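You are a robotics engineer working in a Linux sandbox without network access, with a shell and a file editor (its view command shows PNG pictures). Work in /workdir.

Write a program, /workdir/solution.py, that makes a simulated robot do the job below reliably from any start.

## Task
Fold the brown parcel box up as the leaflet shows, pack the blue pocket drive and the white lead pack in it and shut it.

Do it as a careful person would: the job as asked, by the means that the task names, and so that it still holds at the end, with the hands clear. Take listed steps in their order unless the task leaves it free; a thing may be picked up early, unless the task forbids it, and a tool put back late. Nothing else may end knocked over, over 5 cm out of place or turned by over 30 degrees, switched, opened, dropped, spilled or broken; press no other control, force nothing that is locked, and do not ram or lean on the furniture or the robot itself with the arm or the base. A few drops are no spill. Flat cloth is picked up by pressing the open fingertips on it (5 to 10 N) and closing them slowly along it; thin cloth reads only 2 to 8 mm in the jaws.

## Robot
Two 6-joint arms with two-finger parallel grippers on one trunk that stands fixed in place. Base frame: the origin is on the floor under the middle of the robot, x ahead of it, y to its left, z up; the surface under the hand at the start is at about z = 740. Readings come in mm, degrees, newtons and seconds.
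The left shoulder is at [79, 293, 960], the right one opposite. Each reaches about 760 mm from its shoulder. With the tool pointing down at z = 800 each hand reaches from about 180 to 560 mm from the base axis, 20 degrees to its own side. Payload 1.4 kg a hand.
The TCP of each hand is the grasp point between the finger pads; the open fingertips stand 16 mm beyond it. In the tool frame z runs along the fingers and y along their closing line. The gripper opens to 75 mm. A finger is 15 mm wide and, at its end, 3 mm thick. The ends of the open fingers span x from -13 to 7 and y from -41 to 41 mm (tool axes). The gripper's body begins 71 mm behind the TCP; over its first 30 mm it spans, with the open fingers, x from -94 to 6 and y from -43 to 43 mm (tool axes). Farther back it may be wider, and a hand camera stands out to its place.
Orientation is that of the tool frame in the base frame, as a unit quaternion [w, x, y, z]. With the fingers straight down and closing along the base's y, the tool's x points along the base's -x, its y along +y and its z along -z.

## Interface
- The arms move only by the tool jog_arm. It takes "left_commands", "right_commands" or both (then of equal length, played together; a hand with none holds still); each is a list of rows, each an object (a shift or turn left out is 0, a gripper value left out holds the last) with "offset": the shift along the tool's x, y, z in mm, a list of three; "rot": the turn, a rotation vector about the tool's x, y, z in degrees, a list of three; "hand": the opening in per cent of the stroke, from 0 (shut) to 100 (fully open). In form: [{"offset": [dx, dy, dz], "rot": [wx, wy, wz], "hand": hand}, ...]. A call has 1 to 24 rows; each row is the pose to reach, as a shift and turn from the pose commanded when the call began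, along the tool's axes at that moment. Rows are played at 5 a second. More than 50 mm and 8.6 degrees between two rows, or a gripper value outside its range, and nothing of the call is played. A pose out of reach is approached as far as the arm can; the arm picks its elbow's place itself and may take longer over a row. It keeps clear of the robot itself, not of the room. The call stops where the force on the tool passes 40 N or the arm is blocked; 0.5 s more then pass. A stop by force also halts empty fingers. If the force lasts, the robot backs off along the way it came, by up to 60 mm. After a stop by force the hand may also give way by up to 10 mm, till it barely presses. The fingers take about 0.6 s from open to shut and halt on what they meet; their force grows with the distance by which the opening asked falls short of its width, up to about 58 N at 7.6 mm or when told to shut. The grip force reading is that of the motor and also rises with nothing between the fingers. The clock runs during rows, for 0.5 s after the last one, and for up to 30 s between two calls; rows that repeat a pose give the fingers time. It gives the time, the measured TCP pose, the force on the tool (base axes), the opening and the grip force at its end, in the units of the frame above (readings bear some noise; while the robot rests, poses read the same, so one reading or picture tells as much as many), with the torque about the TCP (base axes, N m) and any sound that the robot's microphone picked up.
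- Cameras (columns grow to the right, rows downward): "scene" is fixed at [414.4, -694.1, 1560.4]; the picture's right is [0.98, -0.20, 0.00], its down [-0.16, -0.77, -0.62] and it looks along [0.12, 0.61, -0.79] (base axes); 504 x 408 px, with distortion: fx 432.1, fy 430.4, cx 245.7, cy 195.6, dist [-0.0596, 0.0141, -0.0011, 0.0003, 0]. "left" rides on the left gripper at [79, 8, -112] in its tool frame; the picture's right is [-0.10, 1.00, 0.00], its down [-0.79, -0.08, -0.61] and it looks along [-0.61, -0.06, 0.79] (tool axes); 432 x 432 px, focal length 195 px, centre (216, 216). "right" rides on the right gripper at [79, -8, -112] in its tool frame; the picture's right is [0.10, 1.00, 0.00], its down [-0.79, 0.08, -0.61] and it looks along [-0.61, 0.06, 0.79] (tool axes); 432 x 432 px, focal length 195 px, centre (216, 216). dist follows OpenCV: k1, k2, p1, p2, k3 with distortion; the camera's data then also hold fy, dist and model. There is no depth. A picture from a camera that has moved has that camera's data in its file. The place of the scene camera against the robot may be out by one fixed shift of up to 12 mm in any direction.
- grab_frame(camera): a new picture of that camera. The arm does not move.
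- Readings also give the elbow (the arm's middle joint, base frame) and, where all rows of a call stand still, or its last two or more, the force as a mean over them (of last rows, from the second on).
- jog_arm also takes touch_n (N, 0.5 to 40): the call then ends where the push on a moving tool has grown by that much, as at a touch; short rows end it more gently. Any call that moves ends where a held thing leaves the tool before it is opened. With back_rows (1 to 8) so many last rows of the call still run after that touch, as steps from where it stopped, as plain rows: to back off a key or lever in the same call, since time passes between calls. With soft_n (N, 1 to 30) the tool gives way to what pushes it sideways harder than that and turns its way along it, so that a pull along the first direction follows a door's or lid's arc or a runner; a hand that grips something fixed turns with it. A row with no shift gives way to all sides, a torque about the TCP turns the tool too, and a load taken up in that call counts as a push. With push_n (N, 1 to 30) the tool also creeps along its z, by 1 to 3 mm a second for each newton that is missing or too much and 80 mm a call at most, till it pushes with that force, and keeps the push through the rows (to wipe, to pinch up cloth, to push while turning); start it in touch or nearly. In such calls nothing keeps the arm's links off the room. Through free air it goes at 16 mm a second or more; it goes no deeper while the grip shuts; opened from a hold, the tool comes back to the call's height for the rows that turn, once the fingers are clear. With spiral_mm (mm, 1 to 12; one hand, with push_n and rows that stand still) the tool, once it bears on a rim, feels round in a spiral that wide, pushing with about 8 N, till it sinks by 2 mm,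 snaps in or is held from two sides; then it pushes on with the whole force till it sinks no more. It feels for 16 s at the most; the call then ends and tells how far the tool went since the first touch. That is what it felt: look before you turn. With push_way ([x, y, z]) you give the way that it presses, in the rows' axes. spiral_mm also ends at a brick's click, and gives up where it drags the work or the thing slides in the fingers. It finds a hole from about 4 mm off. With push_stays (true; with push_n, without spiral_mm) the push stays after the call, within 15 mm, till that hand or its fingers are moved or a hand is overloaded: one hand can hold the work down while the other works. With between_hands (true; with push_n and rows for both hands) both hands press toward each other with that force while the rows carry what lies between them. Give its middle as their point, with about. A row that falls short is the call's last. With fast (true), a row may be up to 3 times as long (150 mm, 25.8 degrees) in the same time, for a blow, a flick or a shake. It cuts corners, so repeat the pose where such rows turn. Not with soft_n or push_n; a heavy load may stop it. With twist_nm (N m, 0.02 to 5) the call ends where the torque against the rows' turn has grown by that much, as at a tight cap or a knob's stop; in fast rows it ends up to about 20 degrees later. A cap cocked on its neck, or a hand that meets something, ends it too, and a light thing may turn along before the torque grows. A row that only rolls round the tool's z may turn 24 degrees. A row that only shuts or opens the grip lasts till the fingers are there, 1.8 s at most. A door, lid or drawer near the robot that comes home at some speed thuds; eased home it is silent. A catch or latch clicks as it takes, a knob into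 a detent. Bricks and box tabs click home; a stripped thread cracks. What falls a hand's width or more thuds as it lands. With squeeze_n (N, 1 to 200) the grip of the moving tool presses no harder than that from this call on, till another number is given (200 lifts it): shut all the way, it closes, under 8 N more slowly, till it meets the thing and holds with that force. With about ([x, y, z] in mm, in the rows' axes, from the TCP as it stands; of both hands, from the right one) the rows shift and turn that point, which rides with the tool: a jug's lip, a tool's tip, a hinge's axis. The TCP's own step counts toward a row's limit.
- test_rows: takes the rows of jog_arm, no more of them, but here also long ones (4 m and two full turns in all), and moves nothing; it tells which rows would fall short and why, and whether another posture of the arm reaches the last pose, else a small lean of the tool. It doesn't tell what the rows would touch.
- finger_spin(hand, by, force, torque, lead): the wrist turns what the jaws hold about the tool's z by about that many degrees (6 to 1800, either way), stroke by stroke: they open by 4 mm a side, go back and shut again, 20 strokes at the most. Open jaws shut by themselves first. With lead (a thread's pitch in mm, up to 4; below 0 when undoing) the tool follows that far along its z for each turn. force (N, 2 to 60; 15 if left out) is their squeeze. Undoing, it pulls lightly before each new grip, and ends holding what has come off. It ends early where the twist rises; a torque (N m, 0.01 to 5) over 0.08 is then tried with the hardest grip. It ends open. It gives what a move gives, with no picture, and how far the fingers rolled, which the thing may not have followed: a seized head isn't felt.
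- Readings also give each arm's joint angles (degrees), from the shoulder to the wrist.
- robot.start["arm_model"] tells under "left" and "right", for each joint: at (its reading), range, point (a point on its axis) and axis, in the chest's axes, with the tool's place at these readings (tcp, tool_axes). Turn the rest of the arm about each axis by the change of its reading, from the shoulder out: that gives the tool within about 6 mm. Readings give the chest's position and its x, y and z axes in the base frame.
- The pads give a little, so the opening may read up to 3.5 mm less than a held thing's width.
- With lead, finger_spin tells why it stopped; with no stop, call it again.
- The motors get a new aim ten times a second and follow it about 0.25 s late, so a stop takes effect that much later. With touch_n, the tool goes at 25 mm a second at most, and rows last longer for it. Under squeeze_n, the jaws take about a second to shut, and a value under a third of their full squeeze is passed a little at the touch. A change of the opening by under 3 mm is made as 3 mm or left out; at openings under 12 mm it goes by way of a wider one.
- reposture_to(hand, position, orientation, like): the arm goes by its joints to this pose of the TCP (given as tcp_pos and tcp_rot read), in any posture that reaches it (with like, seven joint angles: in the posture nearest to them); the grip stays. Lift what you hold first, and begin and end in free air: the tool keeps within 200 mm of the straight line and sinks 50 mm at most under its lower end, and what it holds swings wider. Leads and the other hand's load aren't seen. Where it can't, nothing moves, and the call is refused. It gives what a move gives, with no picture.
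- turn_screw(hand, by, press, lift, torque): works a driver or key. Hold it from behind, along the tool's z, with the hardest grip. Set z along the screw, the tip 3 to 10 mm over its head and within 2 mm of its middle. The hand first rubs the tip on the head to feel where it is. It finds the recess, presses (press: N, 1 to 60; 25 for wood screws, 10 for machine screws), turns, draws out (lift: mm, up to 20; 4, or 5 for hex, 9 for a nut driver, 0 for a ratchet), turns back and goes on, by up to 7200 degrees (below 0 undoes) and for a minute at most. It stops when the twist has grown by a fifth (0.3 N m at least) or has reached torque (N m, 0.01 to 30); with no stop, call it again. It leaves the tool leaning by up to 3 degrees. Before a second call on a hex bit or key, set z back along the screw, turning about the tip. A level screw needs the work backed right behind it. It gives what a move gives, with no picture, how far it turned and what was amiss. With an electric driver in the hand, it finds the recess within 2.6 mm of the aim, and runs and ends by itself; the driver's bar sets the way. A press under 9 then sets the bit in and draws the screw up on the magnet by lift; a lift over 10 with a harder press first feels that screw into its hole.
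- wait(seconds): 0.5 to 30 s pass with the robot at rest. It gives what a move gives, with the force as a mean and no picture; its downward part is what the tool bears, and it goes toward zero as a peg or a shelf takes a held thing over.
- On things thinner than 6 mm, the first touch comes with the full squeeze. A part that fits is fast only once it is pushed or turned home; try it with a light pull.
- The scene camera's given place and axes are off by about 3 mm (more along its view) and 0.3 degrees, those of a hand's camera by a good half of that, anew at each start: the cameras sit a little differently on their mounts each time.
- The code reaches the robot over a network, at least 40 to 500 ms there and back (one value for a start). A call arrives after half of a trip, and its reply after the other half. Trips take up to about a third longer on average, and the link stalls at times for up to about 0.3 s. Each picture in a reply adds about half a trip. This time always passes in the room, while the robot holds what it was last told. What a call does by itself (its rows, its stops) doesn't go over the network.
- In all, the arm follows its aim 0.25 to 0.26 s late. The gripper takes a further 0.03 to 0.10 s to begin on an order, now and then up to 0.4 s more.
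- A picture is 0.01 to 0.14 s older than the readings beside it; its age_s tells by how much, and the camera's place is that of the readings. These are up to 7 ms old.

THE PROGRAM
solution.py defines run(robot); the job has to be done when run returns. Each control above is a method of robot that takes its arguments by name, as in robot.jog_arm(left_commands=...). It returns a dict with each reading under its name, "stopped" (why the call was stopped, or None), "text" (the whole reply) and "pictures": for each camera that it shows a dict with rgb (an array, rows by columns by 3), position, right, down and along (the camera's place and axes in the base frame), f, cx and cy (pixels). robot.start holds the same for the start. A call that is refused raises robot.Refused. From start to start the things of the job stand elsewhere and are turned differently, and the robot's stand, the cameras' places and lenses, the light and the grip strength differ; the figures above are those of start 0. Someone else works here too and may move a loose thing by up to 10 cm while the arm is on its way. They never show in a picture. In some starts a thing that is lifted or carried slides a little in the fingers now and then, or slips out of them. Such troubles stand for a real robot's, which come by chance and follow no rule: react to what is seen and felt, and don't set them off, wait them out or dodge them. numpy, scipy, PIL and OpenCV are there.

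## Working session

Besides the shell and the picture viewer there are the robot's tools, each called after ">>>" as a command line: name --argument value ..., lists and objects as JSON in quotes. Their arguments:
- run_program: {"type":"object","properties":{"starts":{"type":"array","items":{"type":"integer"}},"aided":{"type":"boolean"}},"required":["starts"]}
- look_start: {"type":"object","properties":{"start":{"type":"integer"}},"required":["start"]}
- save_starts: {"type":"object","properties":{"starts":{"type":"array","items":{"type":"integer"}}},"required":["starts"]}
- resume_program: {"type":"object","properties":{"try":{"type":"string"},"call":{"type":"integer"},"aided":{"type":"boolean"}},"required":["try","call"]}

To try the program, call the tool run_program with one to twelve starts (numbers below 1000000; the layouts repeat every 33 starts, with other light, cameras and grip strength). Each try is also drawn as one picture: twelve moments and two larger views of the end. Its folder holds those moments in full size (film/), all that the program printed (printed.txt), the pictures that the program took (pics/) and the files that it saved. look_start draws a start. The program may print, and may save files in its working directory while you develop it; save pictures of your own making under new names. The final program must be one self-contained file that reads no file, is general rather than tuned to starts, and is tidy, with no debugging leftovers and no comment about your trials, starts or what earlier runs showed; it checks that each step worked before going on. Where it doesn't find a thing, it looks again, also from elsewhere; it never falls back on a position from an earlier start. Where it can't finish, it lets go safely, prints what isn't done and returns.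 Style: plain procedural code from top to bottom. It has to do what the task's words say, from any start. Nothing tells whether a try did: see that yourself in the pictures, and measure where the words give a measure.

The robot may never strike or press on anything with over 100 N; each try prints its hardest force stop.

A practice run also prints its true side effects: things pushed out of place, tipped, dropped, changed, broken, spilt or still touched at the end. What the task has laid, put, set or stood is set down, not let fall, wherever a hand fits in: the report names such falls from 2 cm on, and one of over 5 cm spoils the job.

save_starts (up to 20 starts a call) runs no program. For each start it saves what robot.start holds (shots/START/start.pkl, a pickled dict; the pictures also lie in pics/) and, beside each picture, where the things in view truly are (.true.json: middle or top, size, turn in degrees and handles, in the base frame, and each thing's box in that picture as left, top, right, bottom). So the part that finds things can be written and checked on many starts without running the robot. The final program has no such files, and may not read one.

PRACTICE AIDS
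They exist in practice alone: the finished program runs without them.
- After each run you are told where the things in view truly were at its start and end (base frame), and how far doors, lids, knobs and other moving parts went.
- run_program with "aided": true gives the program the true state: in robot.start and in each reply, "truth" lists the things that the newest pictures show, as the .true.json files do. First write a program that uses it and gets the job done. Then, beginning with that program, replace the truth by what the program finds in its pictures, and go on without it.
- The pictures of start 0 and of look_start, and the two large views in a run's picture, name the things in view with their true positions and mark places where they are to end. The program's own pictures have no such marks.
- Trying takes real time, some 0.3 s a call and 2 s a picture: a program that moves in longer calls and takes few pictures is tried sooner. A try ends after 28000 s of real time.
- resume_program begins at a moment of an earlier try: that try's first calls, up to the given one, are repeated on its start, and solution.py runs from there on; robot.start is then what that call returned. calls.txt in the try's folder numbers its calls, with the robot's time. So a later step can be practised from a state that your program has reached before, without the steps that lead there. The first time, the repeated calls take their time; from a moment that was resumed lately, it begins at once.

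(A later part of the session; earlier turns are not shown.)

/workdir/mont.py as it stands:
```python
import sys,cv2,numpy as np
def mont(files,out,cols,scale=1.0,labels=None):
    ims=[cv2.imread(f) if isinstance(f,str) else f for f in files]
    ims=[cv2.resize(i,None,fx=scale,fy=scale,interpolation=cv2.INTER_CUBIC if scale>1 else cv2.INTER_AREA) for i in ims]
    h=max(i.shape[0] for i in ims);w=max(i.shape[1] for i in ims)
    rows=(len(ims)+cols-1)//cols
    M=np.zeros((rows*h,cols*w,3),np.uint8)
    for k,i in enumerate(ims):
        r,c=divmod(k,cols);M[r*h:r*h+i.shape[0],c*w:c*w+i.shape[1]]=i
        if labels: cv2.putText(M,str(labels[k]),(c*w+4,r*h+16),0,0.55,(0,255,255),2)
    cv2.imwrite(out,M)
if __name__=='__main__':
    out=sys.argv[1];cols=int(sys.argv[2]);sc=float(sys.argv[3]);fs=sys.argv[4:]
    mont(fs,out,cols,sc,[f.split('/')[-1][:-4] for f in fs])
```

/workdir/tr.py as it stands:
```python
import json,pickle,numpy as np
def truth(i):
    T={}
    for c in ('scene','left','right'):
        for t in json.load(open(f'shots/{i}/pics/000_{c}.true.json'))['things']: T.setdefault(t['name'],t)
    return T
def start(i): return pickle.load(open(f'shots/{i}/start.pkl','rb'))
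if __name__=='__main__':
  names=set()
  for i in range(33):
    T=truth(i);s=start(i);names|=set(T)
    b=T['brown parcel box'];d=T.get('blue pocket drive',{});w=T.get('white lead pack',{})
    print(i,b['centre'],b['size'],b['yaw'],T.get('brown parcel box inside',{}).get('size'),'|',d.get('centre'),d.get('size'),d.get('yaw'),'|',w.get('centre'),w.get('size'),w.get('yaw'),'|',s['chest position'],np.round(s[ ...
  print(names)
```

View /workdir/v/l15.png

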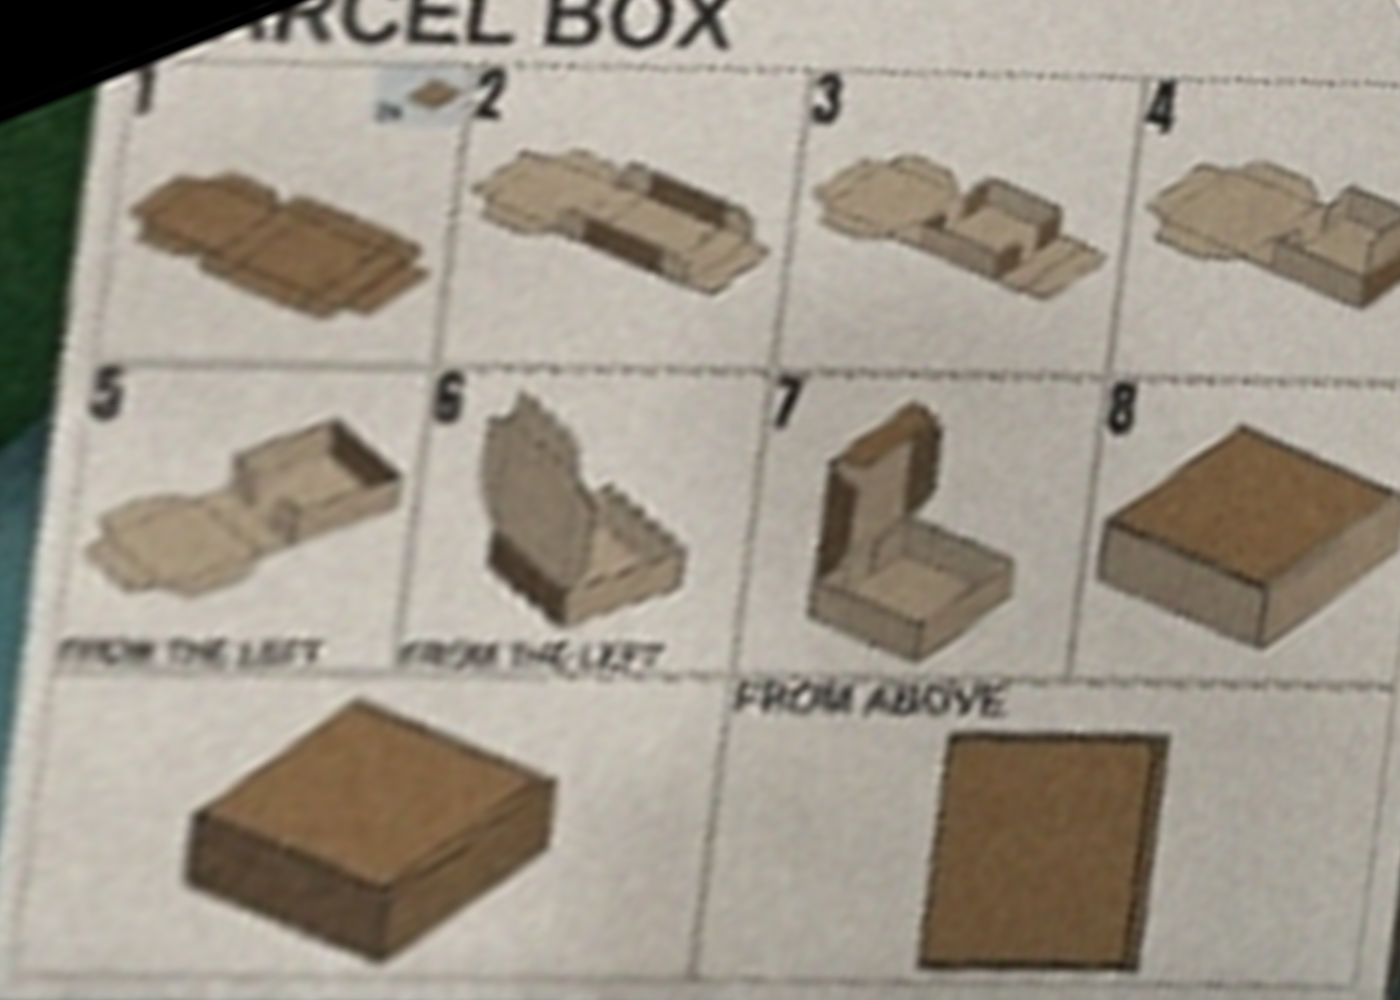

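```bash
cd /workdir
cat > solution.py <<'E'
import numpy as np, time, json
def run(robot):
    print([a for a in dir(robot) if not a.startswith('_')])
    t=time.time()
    r=robot.jog_arm(left_commands=[{"offset":[0,-40*(i+1),0]} for i in range(4)])
    print(time.time()-t, r['text'], list(r.keys()), list(r['pictures'].keys()))
    print(str(r.get('truth'))[:600])
    t=time.time()
    r=robot.jog_arm(left_commands=[{"offset":[-40*(i+1),0,0],"hand":0} for i in range(2)])
    print(time.time()-t, r['text'], list(r['pictures'].keys()))
    t=time.time()
    r=robot.grab_frame(camera='scene')
    print(time.time()-t, r['text'], list(r.keys()), list(r['pictures'].keys()))
    t=time.time()
    r=robot.wait(seconds=0.5)
    print(time.time()-t, r['text'], list(r.keys()), list(r['pictures'].keys()))
    t=time.time()
    r=robot.jog_arm(left_commands=[{"offset":[0,0,40*(i+1)]} for i in range(4)])
    print(time.time()-t, r['text'], list(r['pictures'].keys()))
    t=time.time()
    r=robot.jog_arm(left_commands=[{"offset":[0,0,5*(i+1)]} for i in range(14)],touch_n=4)
    print(time.time()-t, r['text'], list(r['pictures'].keys()))
    t=time.time()
    r=robot.test_rows(left_commands=[{"offset":[-500,0,0]}])
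    print(time.time()-t, r)
    r=robot.jog_arm(left_commands=[{"offset":[0,0,-40*(i+1)]} for i in range(2)],right_commands=[{"offset":[0,40*(i+1),0]} for i in range(2)])
    print(time.time()-t, r['text'], list(r['pictures'].keys()))
E
```

```text
(no output)
```

>>> run_program --starts '[0]' --aided true

```text
start 0: the program ran to its end; ended at 8 s after 8 calls; force stops 0; side effects: none; picture: runs/003_start0/film.png
truly, at the start (base frame, mm): brown parcel box middle [527.0, -114.0, 741.0], turned 167.0 degrees; blue pocket drive middle [673.0, 95.0, 748.0], turned -155.0 degrees; brown parcel box inside top [527.0, -115.0, 743.0], turned 167.0 degrees; white lead pack middle [490.0, 202.0, 750.0], turned -130.0 degrees; brown parcel box lid flap middle [460.0, -410.0, 741.0], turned to 0.0 degrees (shut 90.0, open 0.0); brown parcel box right front ear middle [445.0, 15.0, 741.0], turned to -0.0 degrees (shut 90.0, open 0.0); brown parcel box right lid wing middle [385.0, -297.0, 741.0], turned to 0.0 degrees (shut 90.0, open 0.0); brown parcel box inner wall middle [562.0, 44.0, 741.0], turned to 0.0 degrees (shut 90.0, open 0.0); brown parcel box lid middle [482.0, -316.0, 741.0], turned to 0.0 degrees (shut 90.0, open 0.0); brown parcel box wall top middle [556.0, 17.0, 741.0], turned to -0.0 degrees (shut 90.0, open 0.0); brown parcel box front wall middle [550.0, -10.0, 741.0], turned to -0.0 degrees (shut 90.0, open 0.0); brown parcel box right side middle [421.0, -90.0, 741.0], turned to 0.0 degrees (shut 90.0, open 0.0); brown parcel box left lid wing middle [577.0, -340.0, 741.0], turned to 0.0 degrees (shut 90.0, open 0.0); brown parcel box right back ear middle [398.0, -193.0, 741.0], turned to 0.0 degrees (shut 90.0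, open 0.0); brown parcel box back wall middle [504.0, -217.0, 741.0], turned to -0.0 degrees (shut 90.0, open 0.0); brown parcel box left front ear middle [656.0, -33.0, 741.0], turned to -0.0 degrees (shut 90.0, open 0.0)
truly, at the end (base frame, mm): brown parcel box middle [527.0, -114.0, 741.0], turned 167.0 degrees; blue pocket drive middle [673.0, 95.0, 748.0], turned -155.0 degrees; brown parcel box inside top [527.0, -115.0, 743.0], turned 167.0 degrees; white lead pack middle [490.0, 202.0, 750.0], turned -130.0 degrees; brown parcel box right front ear middle [445.0, 15.0, 741.0], turned to -0.0 degrees (shut 90.0, open 0.0); brown parcel box right side middle [421.0, -90.0, 741.0], turned to 0.0 degrees (shut 90.0, open 0.0); brown parcel box front wall middle [550.0, -10.0, 741.0], turned to -0.0 degrees (shut 90.0, open 0.0); brown parcel box wall top middle [556.0, 17.0, 741.0], turned to -0.0 degrees (shut 90.0, open 0.0); brown parcel box inner wall middle [562.0, 44.0, 741.0], turned to 0.0 degrees (shut 90.0, open 0.0); brown parcel box lid flap middle [460.0, -410.0, 741.0], turned to 0.0 degrees (shut 90.0, open 0.0); brown parcel box right back ear middle [398.0, -193.0, 741.0], turned to 0.0 degrees (shut 90.0, open 0.0); brown parcel box right lid wing middle [385.0, -297.0, 741.0], turned to 0.0 degrees (shut 90.0, open 0.0); brown parcel box lid middle [482.0, -316.0, 741.0], turned to 0.0 degrees (shut 90.0, open 0.0); brown parcel box back wall middle [504.0, -217.0, 741.0], turned to -0.0 degrees (shut 90.0, open 0.0); brown parcel box left front ear middle [656.0, -33.0, 741.0], turned to -0.0 degrees (shut 90.0, open 0.0); brown parcel box left side middle [633.0, -137.0, 741.0], turned to 0.0 degrees (shut 90.0, open 0.0)
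truly, parts that move: brown parcel box lid flap turns from 90 (shut) to 0 (open) degrees: 0 at the start, 0 to 0 on the way, 0 at the end; brown parcel box right front ear turns from 90 (shut) to 0 (open) degrees: -0 at the start, -0 to -0 on the way, -0 at the end; brown parcel box right lid wing turns from 90 (shut) to 0 (open) degrees: 0 at the start, 0 to 0 on the way, 0 at the end; brown parcel box inner wall turns from 90 (shut) to 0 (open) degrees: 0 at the start, 0 to 0 on the way, 0 at the end; brown parcel box lid turns from 90 (shut) to 0 (open) degrees: 0 at the start, 0 to 0 on the way, 0 at the end; brown parcel box wall top turns from 90 (shut) to 0 (open) degrees: -0 at the start, -0 to -0 on the way, -0 at the end; brown parcel box front wall turns from 90 (shut) to 0 (open) degrees: -0 at the start, -0 to -0 on the way, -0 at the end; brown parcel box right side turns from 90 (shut) to 0 (open) degrees: 0 at the start, 0 to 0 on the way, 0 at the end
ndles': [[566.0, 60.0, 741.0]], 'moves': 'turns', 'axis': [0.98, -0.22, 0.0], 'pivot': [557.0, 21.0, 741.0], 'now': 0.0, 'shut_open': [90.0, 0.0]}, {'name': 'brown parcel box right back ear', 'centre': [398.0, -193.0, 741.0], 'handles': [[398.0, -214.0, 741.0]], 'moves': 'turns', 'axis': [-0.98, 0.22, 0.0], 'pivot': [403.0, -166.0, 741.0], 'now': 0.0, 'shut_open': [90.0, 0.0]}, {'name': 'brown parcel box lid flap', 'centre': [460.0, -410.0, 741.0], 'handles': [[458.0, -422.0, 741.0]], 'moves': 'turns', 'axis': [-0.98, 0.22, 0.0], 'pivot': [465.0, -390.0, 741.0], 'now': 0.0, 'shut_open': [90.0, 0.0]}, {'name': 'brown parcel box back wall', 'centre': [504.0, -217.0, 741.0], 'moves': 'turns', 'axis': [-0.98, 0.22, 0.0], 'pivot': [509.0, -193.0, 741.0], 'now': -0.0, 'shut_open': [90.0, 0.0]}, {'name': 'brown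 parcel box left front ear', 'centre': [656.0, -33.0, 741.0], 'handles': [[652.0, -8.0, 741.0]], 'moves': 'turns', 'axis': [0.98, -0.22, 0.0], 'pivot': [651.0, -61.0, 741.0], 'now': -0.0, 'shut_open': [90.0, 0.0]}, {'name': 'brown parcel box left side', 'centre': [633.0, -137.0, 741.0], 'moves': 'turns', 'axis': [-0.22, -0.98, 0.0], 'pivot': [609.0, -132.0, 741.0], 'now': 0.0, 'shut_open': [90.0, 0.0]}, {'name': 'brown parcel box right lid wing', 'centre': [385.0, -297.0, 741.0], 'handles': [[369.0, -305.0, 741.0]], 'moves': 'turns', 'axis': [0.22, 0.98, 0.0], 'pivot': [404.0, -298.0, 741.0], 'now': 0.0, 'shut_open': [90.0, 0.0]}, {'name': 'brown parcel box lid', 'centre': [482.0, -316.0, 741.0], 'moves': 'turns', 'axis': [-0.98, 0.22, 0.0], 'pivot': [498.0, -241.0, 741.0], 'now': 0.0, 'shut_open': [90.0, 0.0]}], 'pictures': {}}
1.1099934577941895 time_s: 7.5
left_tcp_pos: [377.9, 15.7, 871.0]
left_tcp_rot: [0.001, 0.001, 1.0, -0.003]
left_contact_force: [3.8, -3.1, -1.6]
left_moment: [-0.08, -0.03, 0.03]
left_finger_gap: 0.0
left_grasp_force: 42.2
left_joint angles: [38.1, 45.7, 0.0, 65.5, 68.5, 89.8, 38.0]
left_elbow: [225.0, 171.0, 1144.0]
right_tcp_pos: [335.0, -436.7, 950.8]
right_tcp_rot: [0.0, 0.0, 1.0, -0.003]
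right_contact_force: [4.5, -3.0, 0.8]
right_moment: [0.01, 0.04, 0.07]
right_finger_gap: 74.9
right_grasp_force: 0.0
right_joint angles: [-23.1, 16.5, 0.0, 92.3, 71.1, 90.3, -23.0]
right_elbow: [146.9, -337.0, 1213.1]
left joints allow a turn about the tool's z of: [160.0, -80.0]
right joints allow a turn about the tool's z of: [150.0, -90.0]
chest position: [0.1, -0.0, 960.0]
chest axes: [[1.0, 0.0, 0.0], [0.0, 1.0, 0.0], [0.0, 0.0, 1.0]] []
```

```bash
cd /workdir; ls -R . | grep -v shots | grep -v 000_ | head -80
```

```text
.:
geo.py
leaf.py
mont.py
pics
runs
solution.py
start0
tr.py
v

./pics:

./runs:
003_start0

./runs/003_start0:
calls.txt
film
film.png
pics
printed.txt
solution.py

./runs/003_start0/film:
00_0s.png
01_0s.png
02_0s.png
03_3s.png
04_3s.png
05_3s.png
06_3s.png
07_3s.png
08_3s.png
09_8s.png
10_8s.png
11_8s.png

./runs/003_start0/pics:
003_scene.json
003_scene.png

0
1
10
11
12
13
14
15
16
17
18
19
2
20
21
22
23
24
25
26
27
28
29
3
30
31
32
4
5
6
7
8
9

pics
start.pkl
```

```bash
cd /workdir; cut -c1-330 runs/003_start0/printed.txt | grep -v "^right_\|^chest"; cat runs/003_start0/calls.txt | cut -c1-200
```

```text
['Refused', 'start']
1.1032938957214355 time_s: 1.4
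left_tcp_pos: [351.0, 15.4, 954.5]
left_tcp_rot: [0.0, 0.003, 1.0, -0.004]
left_contact_force: [-6.4, 5.5, -2.6]
left_moment: [-0.04, -0.05, -0.08]
left_finger_gap: 74.9
left_grasp_force: 0.0
left_joint angles: [40.2, 39.6, 0.0, 57.1, 83.0, 89.6, 39.9]
left_elbow: [204.0, 177.9, 1164.0]
left joints allow a turn about the tool's z of: [160.0, -70.0]
[{'name': 'brown parcel box', 'centre': [527.0, -114.0, 741.0], 'size': [168.0, 163.0, 3.0], 'yaw': 167.0, 'tilt': 0, 'foot_top_z': [740.0, 743.0]}, {'name': 'blue pocket drive', 'centre': [673.0, 95.0, 748.0], 'size': [98.0, 54.0, 17.0], 'yaw': -155.0, 'tilt': 0, 'foot_top_z': [740.0, 757.0]}, {'name': 'brown parcel box inside'
1.3830835819244385 time_s: 2.7
left_tcp_pos: [378.1, 15.3, 953.8]
left_tcp_rot: [0.004, 0.001, 1.0, -0.005]
left_contact_force: [-3.6, 2.7, -1.1]
left_moment: [0.02, -0.01, 0.01]
left_finger_gap: 0.0
left_grasp_force: 42.6
left_joint angles: [38.1, 46.3, 0.0, 45.5, 87.5, 89.8, 38.1]
left_elbow: [225.8, 170.1, 1142.0]
left hand out of reach, approached as far as the arm can: row 1 (row 1: joint 4 at its end (1 is at the shoulder); short by 15.0 mm and 0.0 degrees)
left joints allow a turn about the tool's z of: [0.0, -80.0]
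1.0460140705108643 taken ['stopped', 'text', 'taken', 'truth', 'pictures'] ['scene']
0.8269243240356445 time_s: 4.0
left_tcp_pos: [378.1, 15.2, 953.8]
left_tcp_rot: [0.004, 0.001, 1.0, -0.005]
left_contact_force: [-2.7, 2.9, -1.4]
left_mean force: [-3.47, 2.77, -1.17]
left_moment: [-0.01, 0.0, 0.01]
left_finger_gap: 0.0
left_grasp_force: 42.4
left_joint angles: [38.1, 46.3, 0.0, 45.5, 87.5, 89.8, 38.1]
left_elbow: [225.8, 170.1, 1142.0]
1.4120135307312012 time_s: 5.4
left_tcp_pos: [378.5, 13.3, 792.7]
left_tcp_rot: [0.003, 0.001, 1.0, -0.004]
left_contact_force: [-0.2, 0.5, 3.3]
left_moment: [0.01, 0.02, 0.03]
left_finger_gap: 0.0
left_grasp_force: 42.1
left_joint angles: [38.3, 51.0, 0.0, 74.4, 54.0, 89.8, 38.2]
left_elbow: [236.9, 161.0, 1125.9]
left joints allow a turn about the tool's z of: [160.0, -80.0]
0.8307204246520996 time_s: 6.4
left_tcp_pos: [377.8, 13.3, 790.5]
left_tcp_rot: [0.002, 0.002, 1.0, -0.004]
left_contact_force: [0.4, -0.4, -1.0]
left_moment: [0.01, 0.02, 0.01]
left_finger_gap: 0.0
left_grasp_force: 42.8
left_joint angles: [38.3, 51.3, 0.0, 74.3, 54.0, 89.8, 38.2]
left_elbow: [237.0, 160.1, 1125.1]
left joints allow a turn about the tool's z of: [160.0, -80.0]
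stopped in row 2 (left hand): the force on the tool changed by as much as was asked; the commanded pose now lies on the row's line, as far along as the tool got []
0.29935479164123535 {'stopped': None, 'text': "left hand would fall short: row 1 (row 1: the arm can't take that pose from this posture; short by 413.0 mm and 0.0 degrees; no clear posture reaches the last pose from here)", 'left hand would fall short': "row 1 (row 1: the arm can't take that pose from this posture; short by 413.
1.1099934577941895 time_s: 7.5
left_tcp_pos: [377.9, 15.7, 871.0]
left_tcp_rot: [0.001, 0.001, 1.0, -0.003]
left_contact_force: [3.8, -3.1, -1.6]
left_moment: [-0.08, -0.03, 0.03]
left_finger_gap: 0.0
left_grasp_force: 42.2
left_joint angles: [38.1, 45.7, 0.0, 65.5, 68.5, 89.8, 38.0]
left_elbow: [225.0, 171.0, 1144.0]
left joints allow a turn about the tool's z of: [160.0, -80.0]
right joints allow a turn about the tool's z of: [150.0, -90.0]
1 1.4 s jog_arm
2 2.7 s jog_arm
3 2.8 s grab_frame
4 4.0 s wait
5 5.4 s jog_arm
6 6.4 s jog_arm
7 6.5 s test_rows
8 7.5 s jog_arm
```

View /workdir/runs/003_start0/film.png

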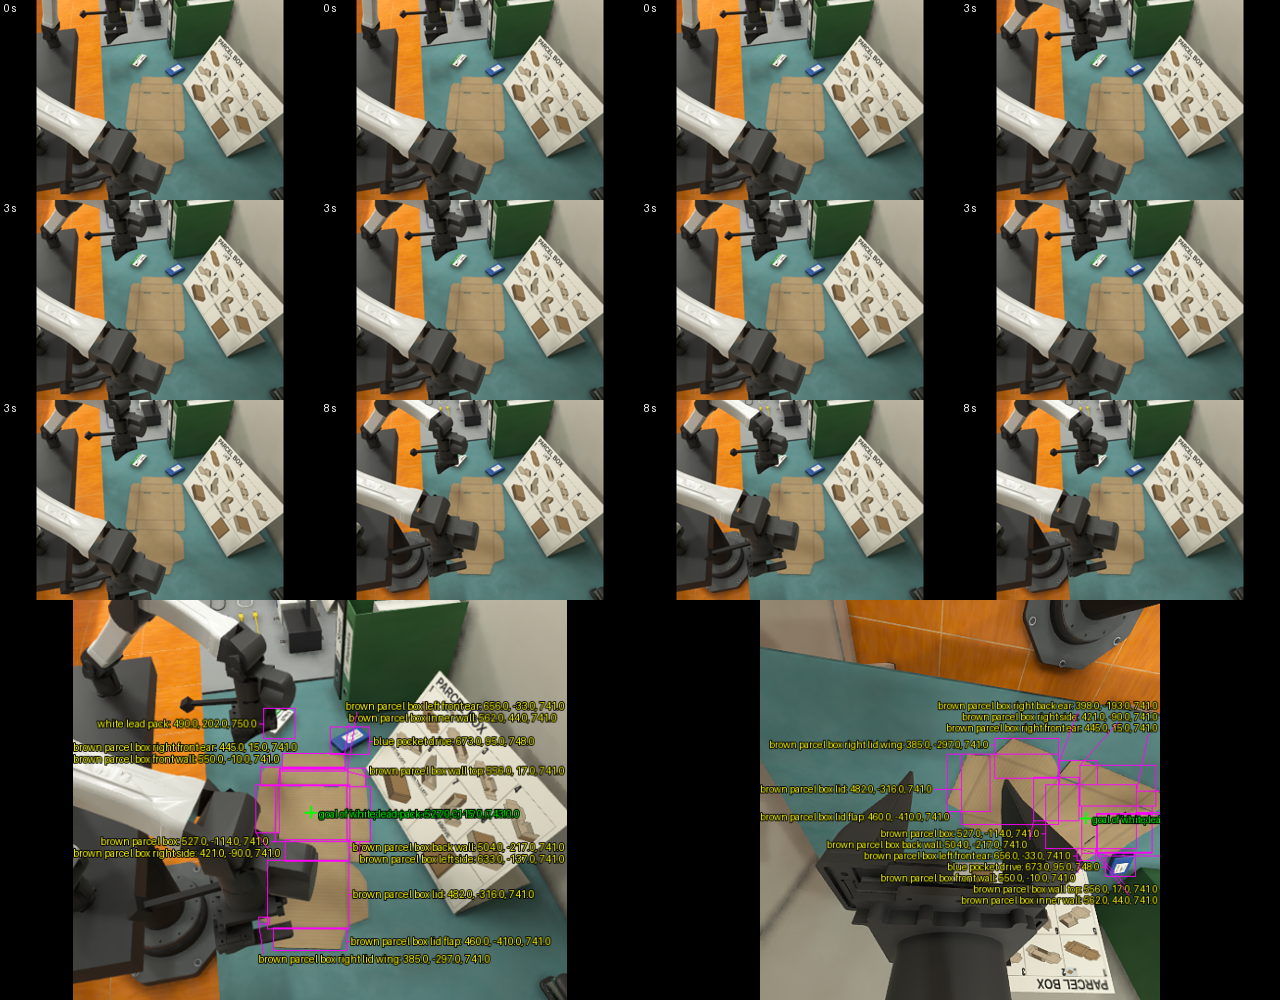

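```bash
cd /workdir; cat > top.py <<'E'
from tr import *
from mont import mont
import cv2
def project(cam,P):
    Q=(P-cam['position'])@np.array([cam['right'],cam['down'],cam['along']]).T
    z=np.maximum(Q[...,2],1e-3);x=Q[...,0]/z;y=Q[...,1]/z
    if 'dist' in cam:
        k1,k2,p1,p2,k3=cam['dist'];r=x*x+y*y;g=1+k1*r+k2*r*r+k3*r**3
        x,y=x*g+2*p1*x*y+p2*(r+2*x*x),y*g+p1*(r+2*y*y)+2*p2*x*y
    return np.stack([cam['f']*x+cam['cx'],cam.get('fy',cam['f'])*y+cam['cy']],-1)
if __name__=='__main__':
    ims=[]
    for i in range(33):
        s=start(i);cam=s['pictures']['scene']
        X,Y=np.meshgrid(np.arange(900,100,-4.),np.arange(500,-600,-4.),indexing='ij')
        uv=project(cam,np.stack([X,Y,0*X+740],-1)).astype(np.float32)
        im=cv2.remap(cam['rgb'][...,::-1].copy(),uv[...,0],uv[...,1],cv2.INTER_LINEAR)
        for x in (200,300,400,600): cv2.line(im,(0,(900-x)//4),(275,(900-x)//4),(255,255,255) if x==400 else (0,0,255),1)
        cv2.line(im,(125,0),(125,200),(255,255,255),1)
        ims.append(im)
    mont(ims,'v/a.png',7,1,list(range(33)))
E
python3 top.py
```

```text
(no output)
```

View /workdir/v/a.png

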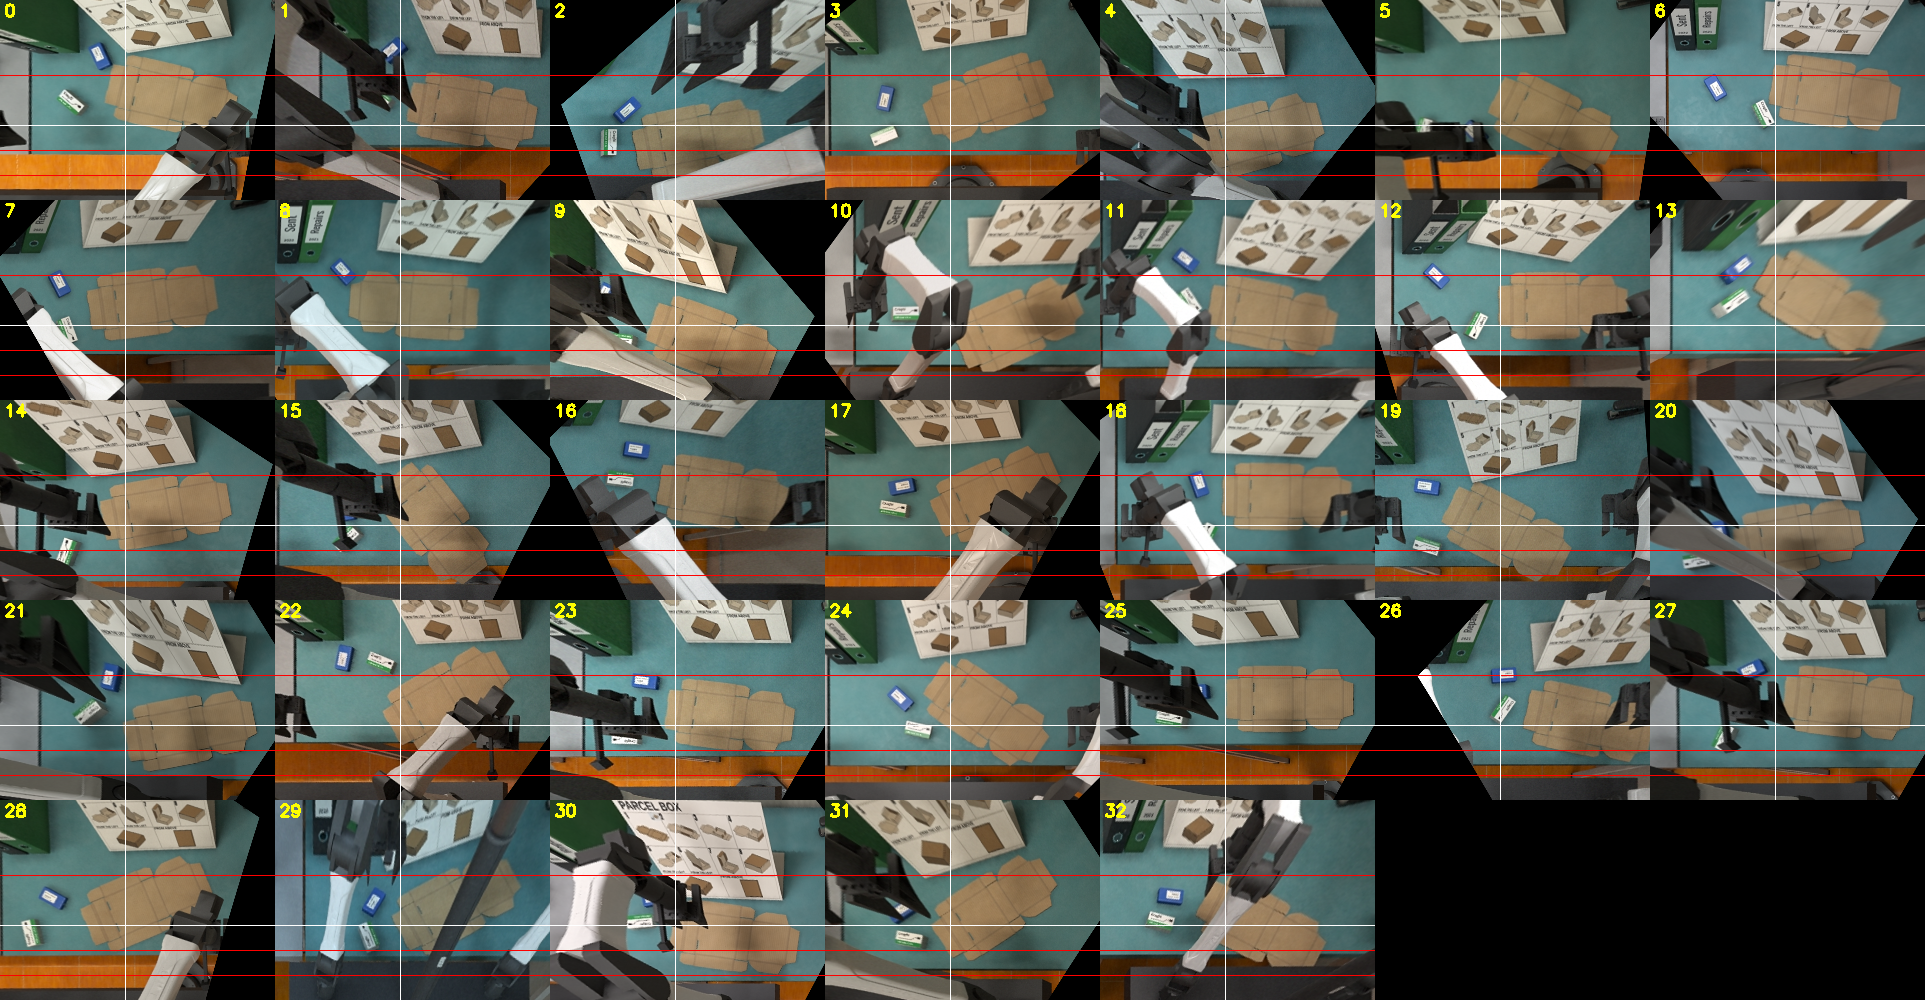

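```bash
cd /workdir; cat > kin.py <<'E'
from tr import *
for i in (0,5,9):
  s=start(i)
  for h in ('left','right'):
    m=s['arm_model'][h];P=np.array(m['point']);A=np.array(m['axis']);q=m['at']
    base=P[0];d=P[4]-base;az=np.arctan2(d[1],d[0]);r=np.array([np.cos(az),np.sin(az),0]);n=np.array([-r[1],r[0],0])
    L=[( (p-base)@r,(p-base)@n,p[2]) for p in P]
    u=np.subtract(L[3],L[1]);f=np.subtract(L[4],L[3]);w=np.subtract(L[5],L[4])
    T=np.array(m['tool_axes']);tcp=np.array(m['tcp'])
    ang=lambda v:np.degrees(np.arctan2(v[2],v[0]))
    W=P[5]+A[5]*((P[6]-P[5])@A[5])
    print(h,q,'az',np.degrees(az).round(2),'sh',np.round(L[1],1),'u',np.linalg.norm(u).round(1),(ang(u)+q[1]).round(2),'f',np.linalg.norm(f).round(1),(ang(f)+q[1]+q[3]).round(2),'W',np.linalg.norm(W-P[4]).round(1),(T@(W-tcp)).round(1), round(ang([(W-P[4])@r,0,(W-P[4])[2]])+q[1]+q[3]+q[4],2))
E
python3 kin.py
```

```text
left [20.14, 19.29, 0.0, 88.11, 72.45, 89.76, 19.95] az -20.14 sh [20. -0.  0.] u 264.0 90.0 f 252.2 103.76 W 74.0 [ -43.9   -0.  -166.3] 89.98
right [-33.97, 24.76, 0.0, 80.71, 74.26, 90.42, -33.79] az -33.96 sh [20. -0.  0.] u 264.0 90.01 f 252.3 103.77 W 74.0 [-4.390e+01 -1.000e-01 -1.663e+02] 90.01
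left [33.24, 19.8, 0.0, 87.4, 72.59, 89.8, 33.18] az -33.24 sh [20. -0.  0.] u 264.0 90.0 f 252.2 103.77 W 74.0 [ -44.    -0.  -166.3] 90.02
right [29.86, 13.84, 0.0, 86.05, 80.02, 89.82, 29.79] az 29.87 sh [20.   0.1  0. ] u 264.0 90.0 f 252.2 103.78 W 74.1 [-4.400e+01 -1.000e-01 -1.662e+02] 90.01
left [-41.13, 4.01, 0.0, 90.06, 85.51, 90.37, -40.98] az 41.13 sh [20.  -0.1  0. ] u 264.0 89.99 f 252.1 103.75 W 74.0 [ -44.     0.  -166.3] 90.08
right [44.79, 18.53, 0.0, 89.37, 72.08, 90.24, 44.61] az 44.79 sh [20.  0.  0.] u 264.0 90.01 f 252.3 103.76 W 74.0 [ -44.    -0.  -166.2] 89.97
```

```bash
cd /workdir; mkdir -p p; cat > p/a_motion.py <<'E'
import numpy as np
import cv2
from scipy.spatial.transform import Rotation
from scipy.optimize import least_squares

X, Y, Z = np.eye(3)
HANDS = ('left', 'right')
SIDE = {'left': 1.0, 'right': -1.0}
TABLE = 740.0
TIP = 16.0


class Failed(Exception):
    """A step that could not be done."""


def turn(axis, degrees):
    return Rotation.from_rotvec(np.radians(degrees) * np.asarray(axis, float)).as_matrix()


def turn_vector(R):
    return np.degrees(Rotation.from_matrix(R).as_rotvec())


def frame(p=(0, 0, 0), R=np.eye(3)):
    T = np.eye(4)
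    T[:3, :3], T[:3, 3] = R, p
    return T


def inv(T):
    return frame(-T[:3, :3].T @ T[:3, 3], T[:3, :3].T)


def at(T, points):
    return np.asarray(points, float) @ T[:3, :3].T + T[:3, 3]


def unit(v):
    return np.asarray(v, float) / np.linalg.norm(v)


def blend(A, B, t):
    R = A[:3, :3] @ turn(turn_vector(A[:3, :3].T @ B[:3, :3]), t)
    return frame(A[:3, 3] + t * (B[:3, 3] - A[:3, 3]), R)


def apart(A, B):
    return np.linalg.norm(A[:3, 3] - B[:3, 3]), np.linalg.norm(turn_vector(A[:3, :3].T @ B[:3, :3]))


UPPER, FORE, WRIST, FORE_BEND = 264.0, 252.2, 74.0, 103.77
WRIST_IN_TOOL = np.array([-44.0, 0.0, -166.3])
LOW = np.array([-140.0, -88.0, 20.0, -88.0, -88.0, -118.0])
HIGH = np.array([140.0, 118.0, 175.0, 88.0, 88.0, 118.0])


def chain(hand, q):
    """Points and axes of the six joints, and the tool's pose."""
    swing = turn(Z, q[0])
    out, across = swing[:, 0], swing[:, 1]
    rise = np.radians([90 - q[1], FORE_BEND - q[1] - q[2], 90 - q[1] - q[2] - q[3]])
    links = np.outer(np.cos(rise), out) + np.outer(np.sin(rise), Z)
    base = np.array([60.0, 300.0 * SIDE[hand], 960.0])
    shoulder = base + 20 * out
    elbow = shoulder + UPPER * links[0]
    knuckle = elbow + FORE * links[1]
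    wrist = knuckle + WRIST * links[2]
    B = np.column_stack([np.cross(across, links[2]), across, links[2]])
    R = B @ turn(X, q[4]) @ turn(Z, q[5])
    points = np.array([base, shoulder, elbow, knuckle, wrist, wrist])
    axes = np.array([Z, across, across, across, B[:, 0], R[:, 2]])
    return points, axes, frame(wrist - R @ WRIST_IN_TOOL, R)


def joints_for(hand, T):
    """Joint angles of a tool pose and their least distance from a limit (below 0: out of reach)."""
    R = T[:3, :3]
    wrist = at(T, WRIST_IN_TOOL) - [60.0, 300.0 * SIDE[hand], 960.0]
    swing = np.arctan2(wrist[1], wrist[0])
    out = np.array([np.cos(swing), np.sin(swing), 0.0])
    across = np.array([-out[1], out[0], 0.0])
    lean = np.clip(R[:, 2] @ across, -0.9999, 0.9999)
    link = unit(R[:, 2] - lean * across)
    hinge = np.cross(across, link)
    knuckle = wrist - WRIST * link
    r, h = knuckle @ out - 20, knuckle[2]
    d = np.hypot(r, h)
    reach = min(d, UPPER + FORE - 0.01)
    up = np.degrees(np.arctan2(h, r) + np.arccos(np.clip((UPPER**2 + reach**2 - FORE**2) / (2 * UPPER * reach), -1, 1)))
    bend = np.degrees(np.arccos(np.clip((reach**2 - UPPER**2 - FORE**2) / (2 * UPPER * FORE), -1, 1)))
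    pitch = (np.degrees(np.arctan2(link[2], link @ out)) + 270) % 360 - 270
    q1, q2 = 90 - up, bend + FORE_BEND - 90
    q = np.array([np.degrees(swing), q1, q2, 90 - q1 - q2 - pitch, -np.degrees(np.arcsin(lean)),
                  np.degrees(np.arctan2(-R[:, 1] @ hinge, R[:, 0] @ hinge))])
    return q, min((q - LOW).min(), (HIGH - q).min()) - (d - reach)


def read_pose(reply, hand):
    w, x, y, z = reply[hand + '_tcp_rot']
    return frame(reply[hand + '_tcp_pos'], Rotation.from_quat([x, y, z, w]).as_matrix())


def read_joints(reply, hand):
    j, s = reply[hand + '_joint angles'], SIDE[hand]
    return np.array([-s * j[0], j[1], j[3], j[4], s * (90 - j[5]), -s * j[6]])


def tool_axes(pointing, back):
    """Tool axes from the way the fingers point and the rough way of the camera's side."""
    z = unit(pointing)
    x = unit(np.asarray(back, float) - z * (z @ back))
    return np.column_stack([x, np.cross(z, x), z])
E
cat > p/x_dev.py <<'E'
import pickle
S={}
def begin(robot):
    S.update(robot=robot,last=robot.start,cmd={h:read_pose(robot.start,h) for h in HANDS},grip={h:100. for h in HANDS},log=[])
def rows(h,poses,grips):
    C=inv(S['cmd'][h]);out=[]
    for T,g in zip(poses,grips):
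        D=C@T
        out.append({'offset':D[:3,3].tolist(),'rot':turn_vector(D[:3,:3]).tolist(),'hand':float(g)})
    return out
def play(paths,grips={},**kw):
    n=max(len(p) for p in paths.values())
    for k in range(0,n,24):
        args={};ends={}
        for h,p in paths.items():
            p=list(p)+[p[-1]]*(n-len(p));g=grips.get(h,S['grip'][h])
            g=list(g)+[g[-1]]*(n-len(g)) if np.ndim(g) else [g]*n
            args[h+'_commands']=rows(h,p[k:k+24],g[k:k+24]);ends[h]=(p[k:k+24][-1],g[k:k+24][-1])
        r=S['robot'].jog_arm(**args,**kw);S['last']=r
        odd=[l for l in r['text'].split('\n') if 'reach' in l or 'stopped' in l or 'sound' in l or 'heard' in l]
        if odd: print('  !!',r['time_s'],odd)
        for h in paths:
            S['cmd'][h],S['grip'][h]=ends[h]
            if r['stopped'] or 'out of reach' in r['text']: S['cmd'][h]=read_pose(r,h)
        if r['stopped']: break
    return r
def line(A,B,mm=40,deg=8):
    d,a=apart(A,B);n=int(max(1,np.ceil(d/mm),np.ceil(a/deg)))
    return [blend(A,B,(i+1)/n) for i in range(n)]
def jline(h,A,B,mm=45,deg=8):
    qa,_=joints_for(h,A);qb,m=joints_for(h,B)
    if m<0: print('  unreachable',h,qb.round(),m)
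    n=1
    while True:
        P=[A]+[chain(h,qa+(qb-qa)*(i+1)/n)[2] for i in range(n)]
        if all(d<=mm and a<=deg for d,a in (apart(u,v) for u,v in zip(P,P[1:]))): return P[1:]
        n+=1
def go(h,T,grip=None,**kw):
    p=jline(h,S['cmd'][h],T)
    return play({h:p+[p[-1]]},{h:grip} if grip is not None else {},**kw)
def slide(h,T,mm=10,deg=4,grip=None,**kw):
    p=line(S['cmd'][h],T,mm,deg)
    return play({h:p+[p[-1]]},{h:grip} if grip is not None else {},**kw)
def snap(cam,tag=''):
    r=S['robot'].grab_frame(camera=cam)
    S['log'].append(dict(cam=cam,tag=tag,pic=r['pictures'][cam],last={k:v for k,v in S['last'].items() if k not in('pictures',)},cmd=dict(S['cmd']),truth=r.get('truth')))
    return r['pictures'][cam]
def dump():
    pickle.dump(S['log'],open('log.pkl','wb'))
def thing(n,r=None):
    for t in (r or S['last'])['truth']:
        if t['name']==n: return t
def box_true(r=None):
    t=thing('brown parcel box',r)
    return frame([t['centre'][0],t['centre'][1],740],turn(Z,t['yaw']))
E
cat > p/e1.py <<'E'
def run(robot):
    begin(robot);B=box_true();rng=np.random.default_rng(int(B[0,3]))
    home=dict(S['cmd'])
    for h in HANDS:
        o='right' if h=='left' else 'left'
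        go(o,frame([250,420*SIDE[o],950],turn(Z,20*SIDE[o])@tool_axes(-Z,-X)))
        k=0
        while k<22:
            p=at(B,[rng.uniform(-110,110),rng.uniform(-120,200),rng.uniform(50,130)])
            a=rng.uniform(0,360)
            R=turn([np.cos(np.radians(a)),np.sin(np.radians(a)),0],rng.uniform(0,40))@turn(Z,rng.uniform(-150,150))@tool_axes(-Z,-X)
            T=frame(p,R);q,m=joints_for(h,T)
            cam=at(T,[79,0,-112]);look=cam+ (R@[-.2,0,1])*(cam[2]-740)/-(R@[-.2,0,1])[2]
            lb=at(inv(B),look)
            if m<8 or cam[2]<830 or abs(lb[0])>100 or not -130<lb[1]<250 or at(T,WRIST_IN_TOOL)[0]>500 or p[0]<300 or abs(q[0])>65: continue
            path=jline(h,S['cmd'][h],T)
            if min(P[2,3] for P in path)<780: continue
            go(h,T,grip=100 if k%2 else 0);snap(h);k+=1
    dump()
E
cat > b.sh <<'E'
#!/bin/bash
cd /workdir; for f in "$@"; do cat p/$f.py; echo; echo; done > solution.py; python3 -m py_compile solution.py
E
chmod +x b.sh; ./b.sh a_motion x_dev e1
python3 -c "
from solution import *
from tr import start
s=start(5)
for h in HANDS:
    q=read_joints(s,h);T=read_pose(s,h);print(q,apart(chain(h,q)[2],T),joints_for(h,T))
    q=np.array([-30,40,80,20,35,-70.]);print(joints_for(h,chain(h,q)[2]))
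"
```

```text
[-33.2  19.8  87.4  72.6   0.2 -33.2] (np.float64(0.06272305272542236), np.float64(0.08773549779101429)) (array([-33.18722477,  19.71876204,  87.51456266,  72.48260044,
         0.22497393, -33.18778248]), np.float64(15.517399560890041))
(array([-30.,  40.,  80.,  20.,  35., -70.]), np.float64(48.0))
[29.9 13.8 86.1 80.  -0.2 29.8] (np.float64(0.494317852270036), np.float64(0.02018288318115994)) (array([29.84367234, 13.86328011, 86.04417761, 79.97869128, -0.19890377,
       29.72927844]), np.float64(8.021308715127574))
(array([-30.,  40.,  80.,  20.,  35., -70.]), np.float64(48.0))
```

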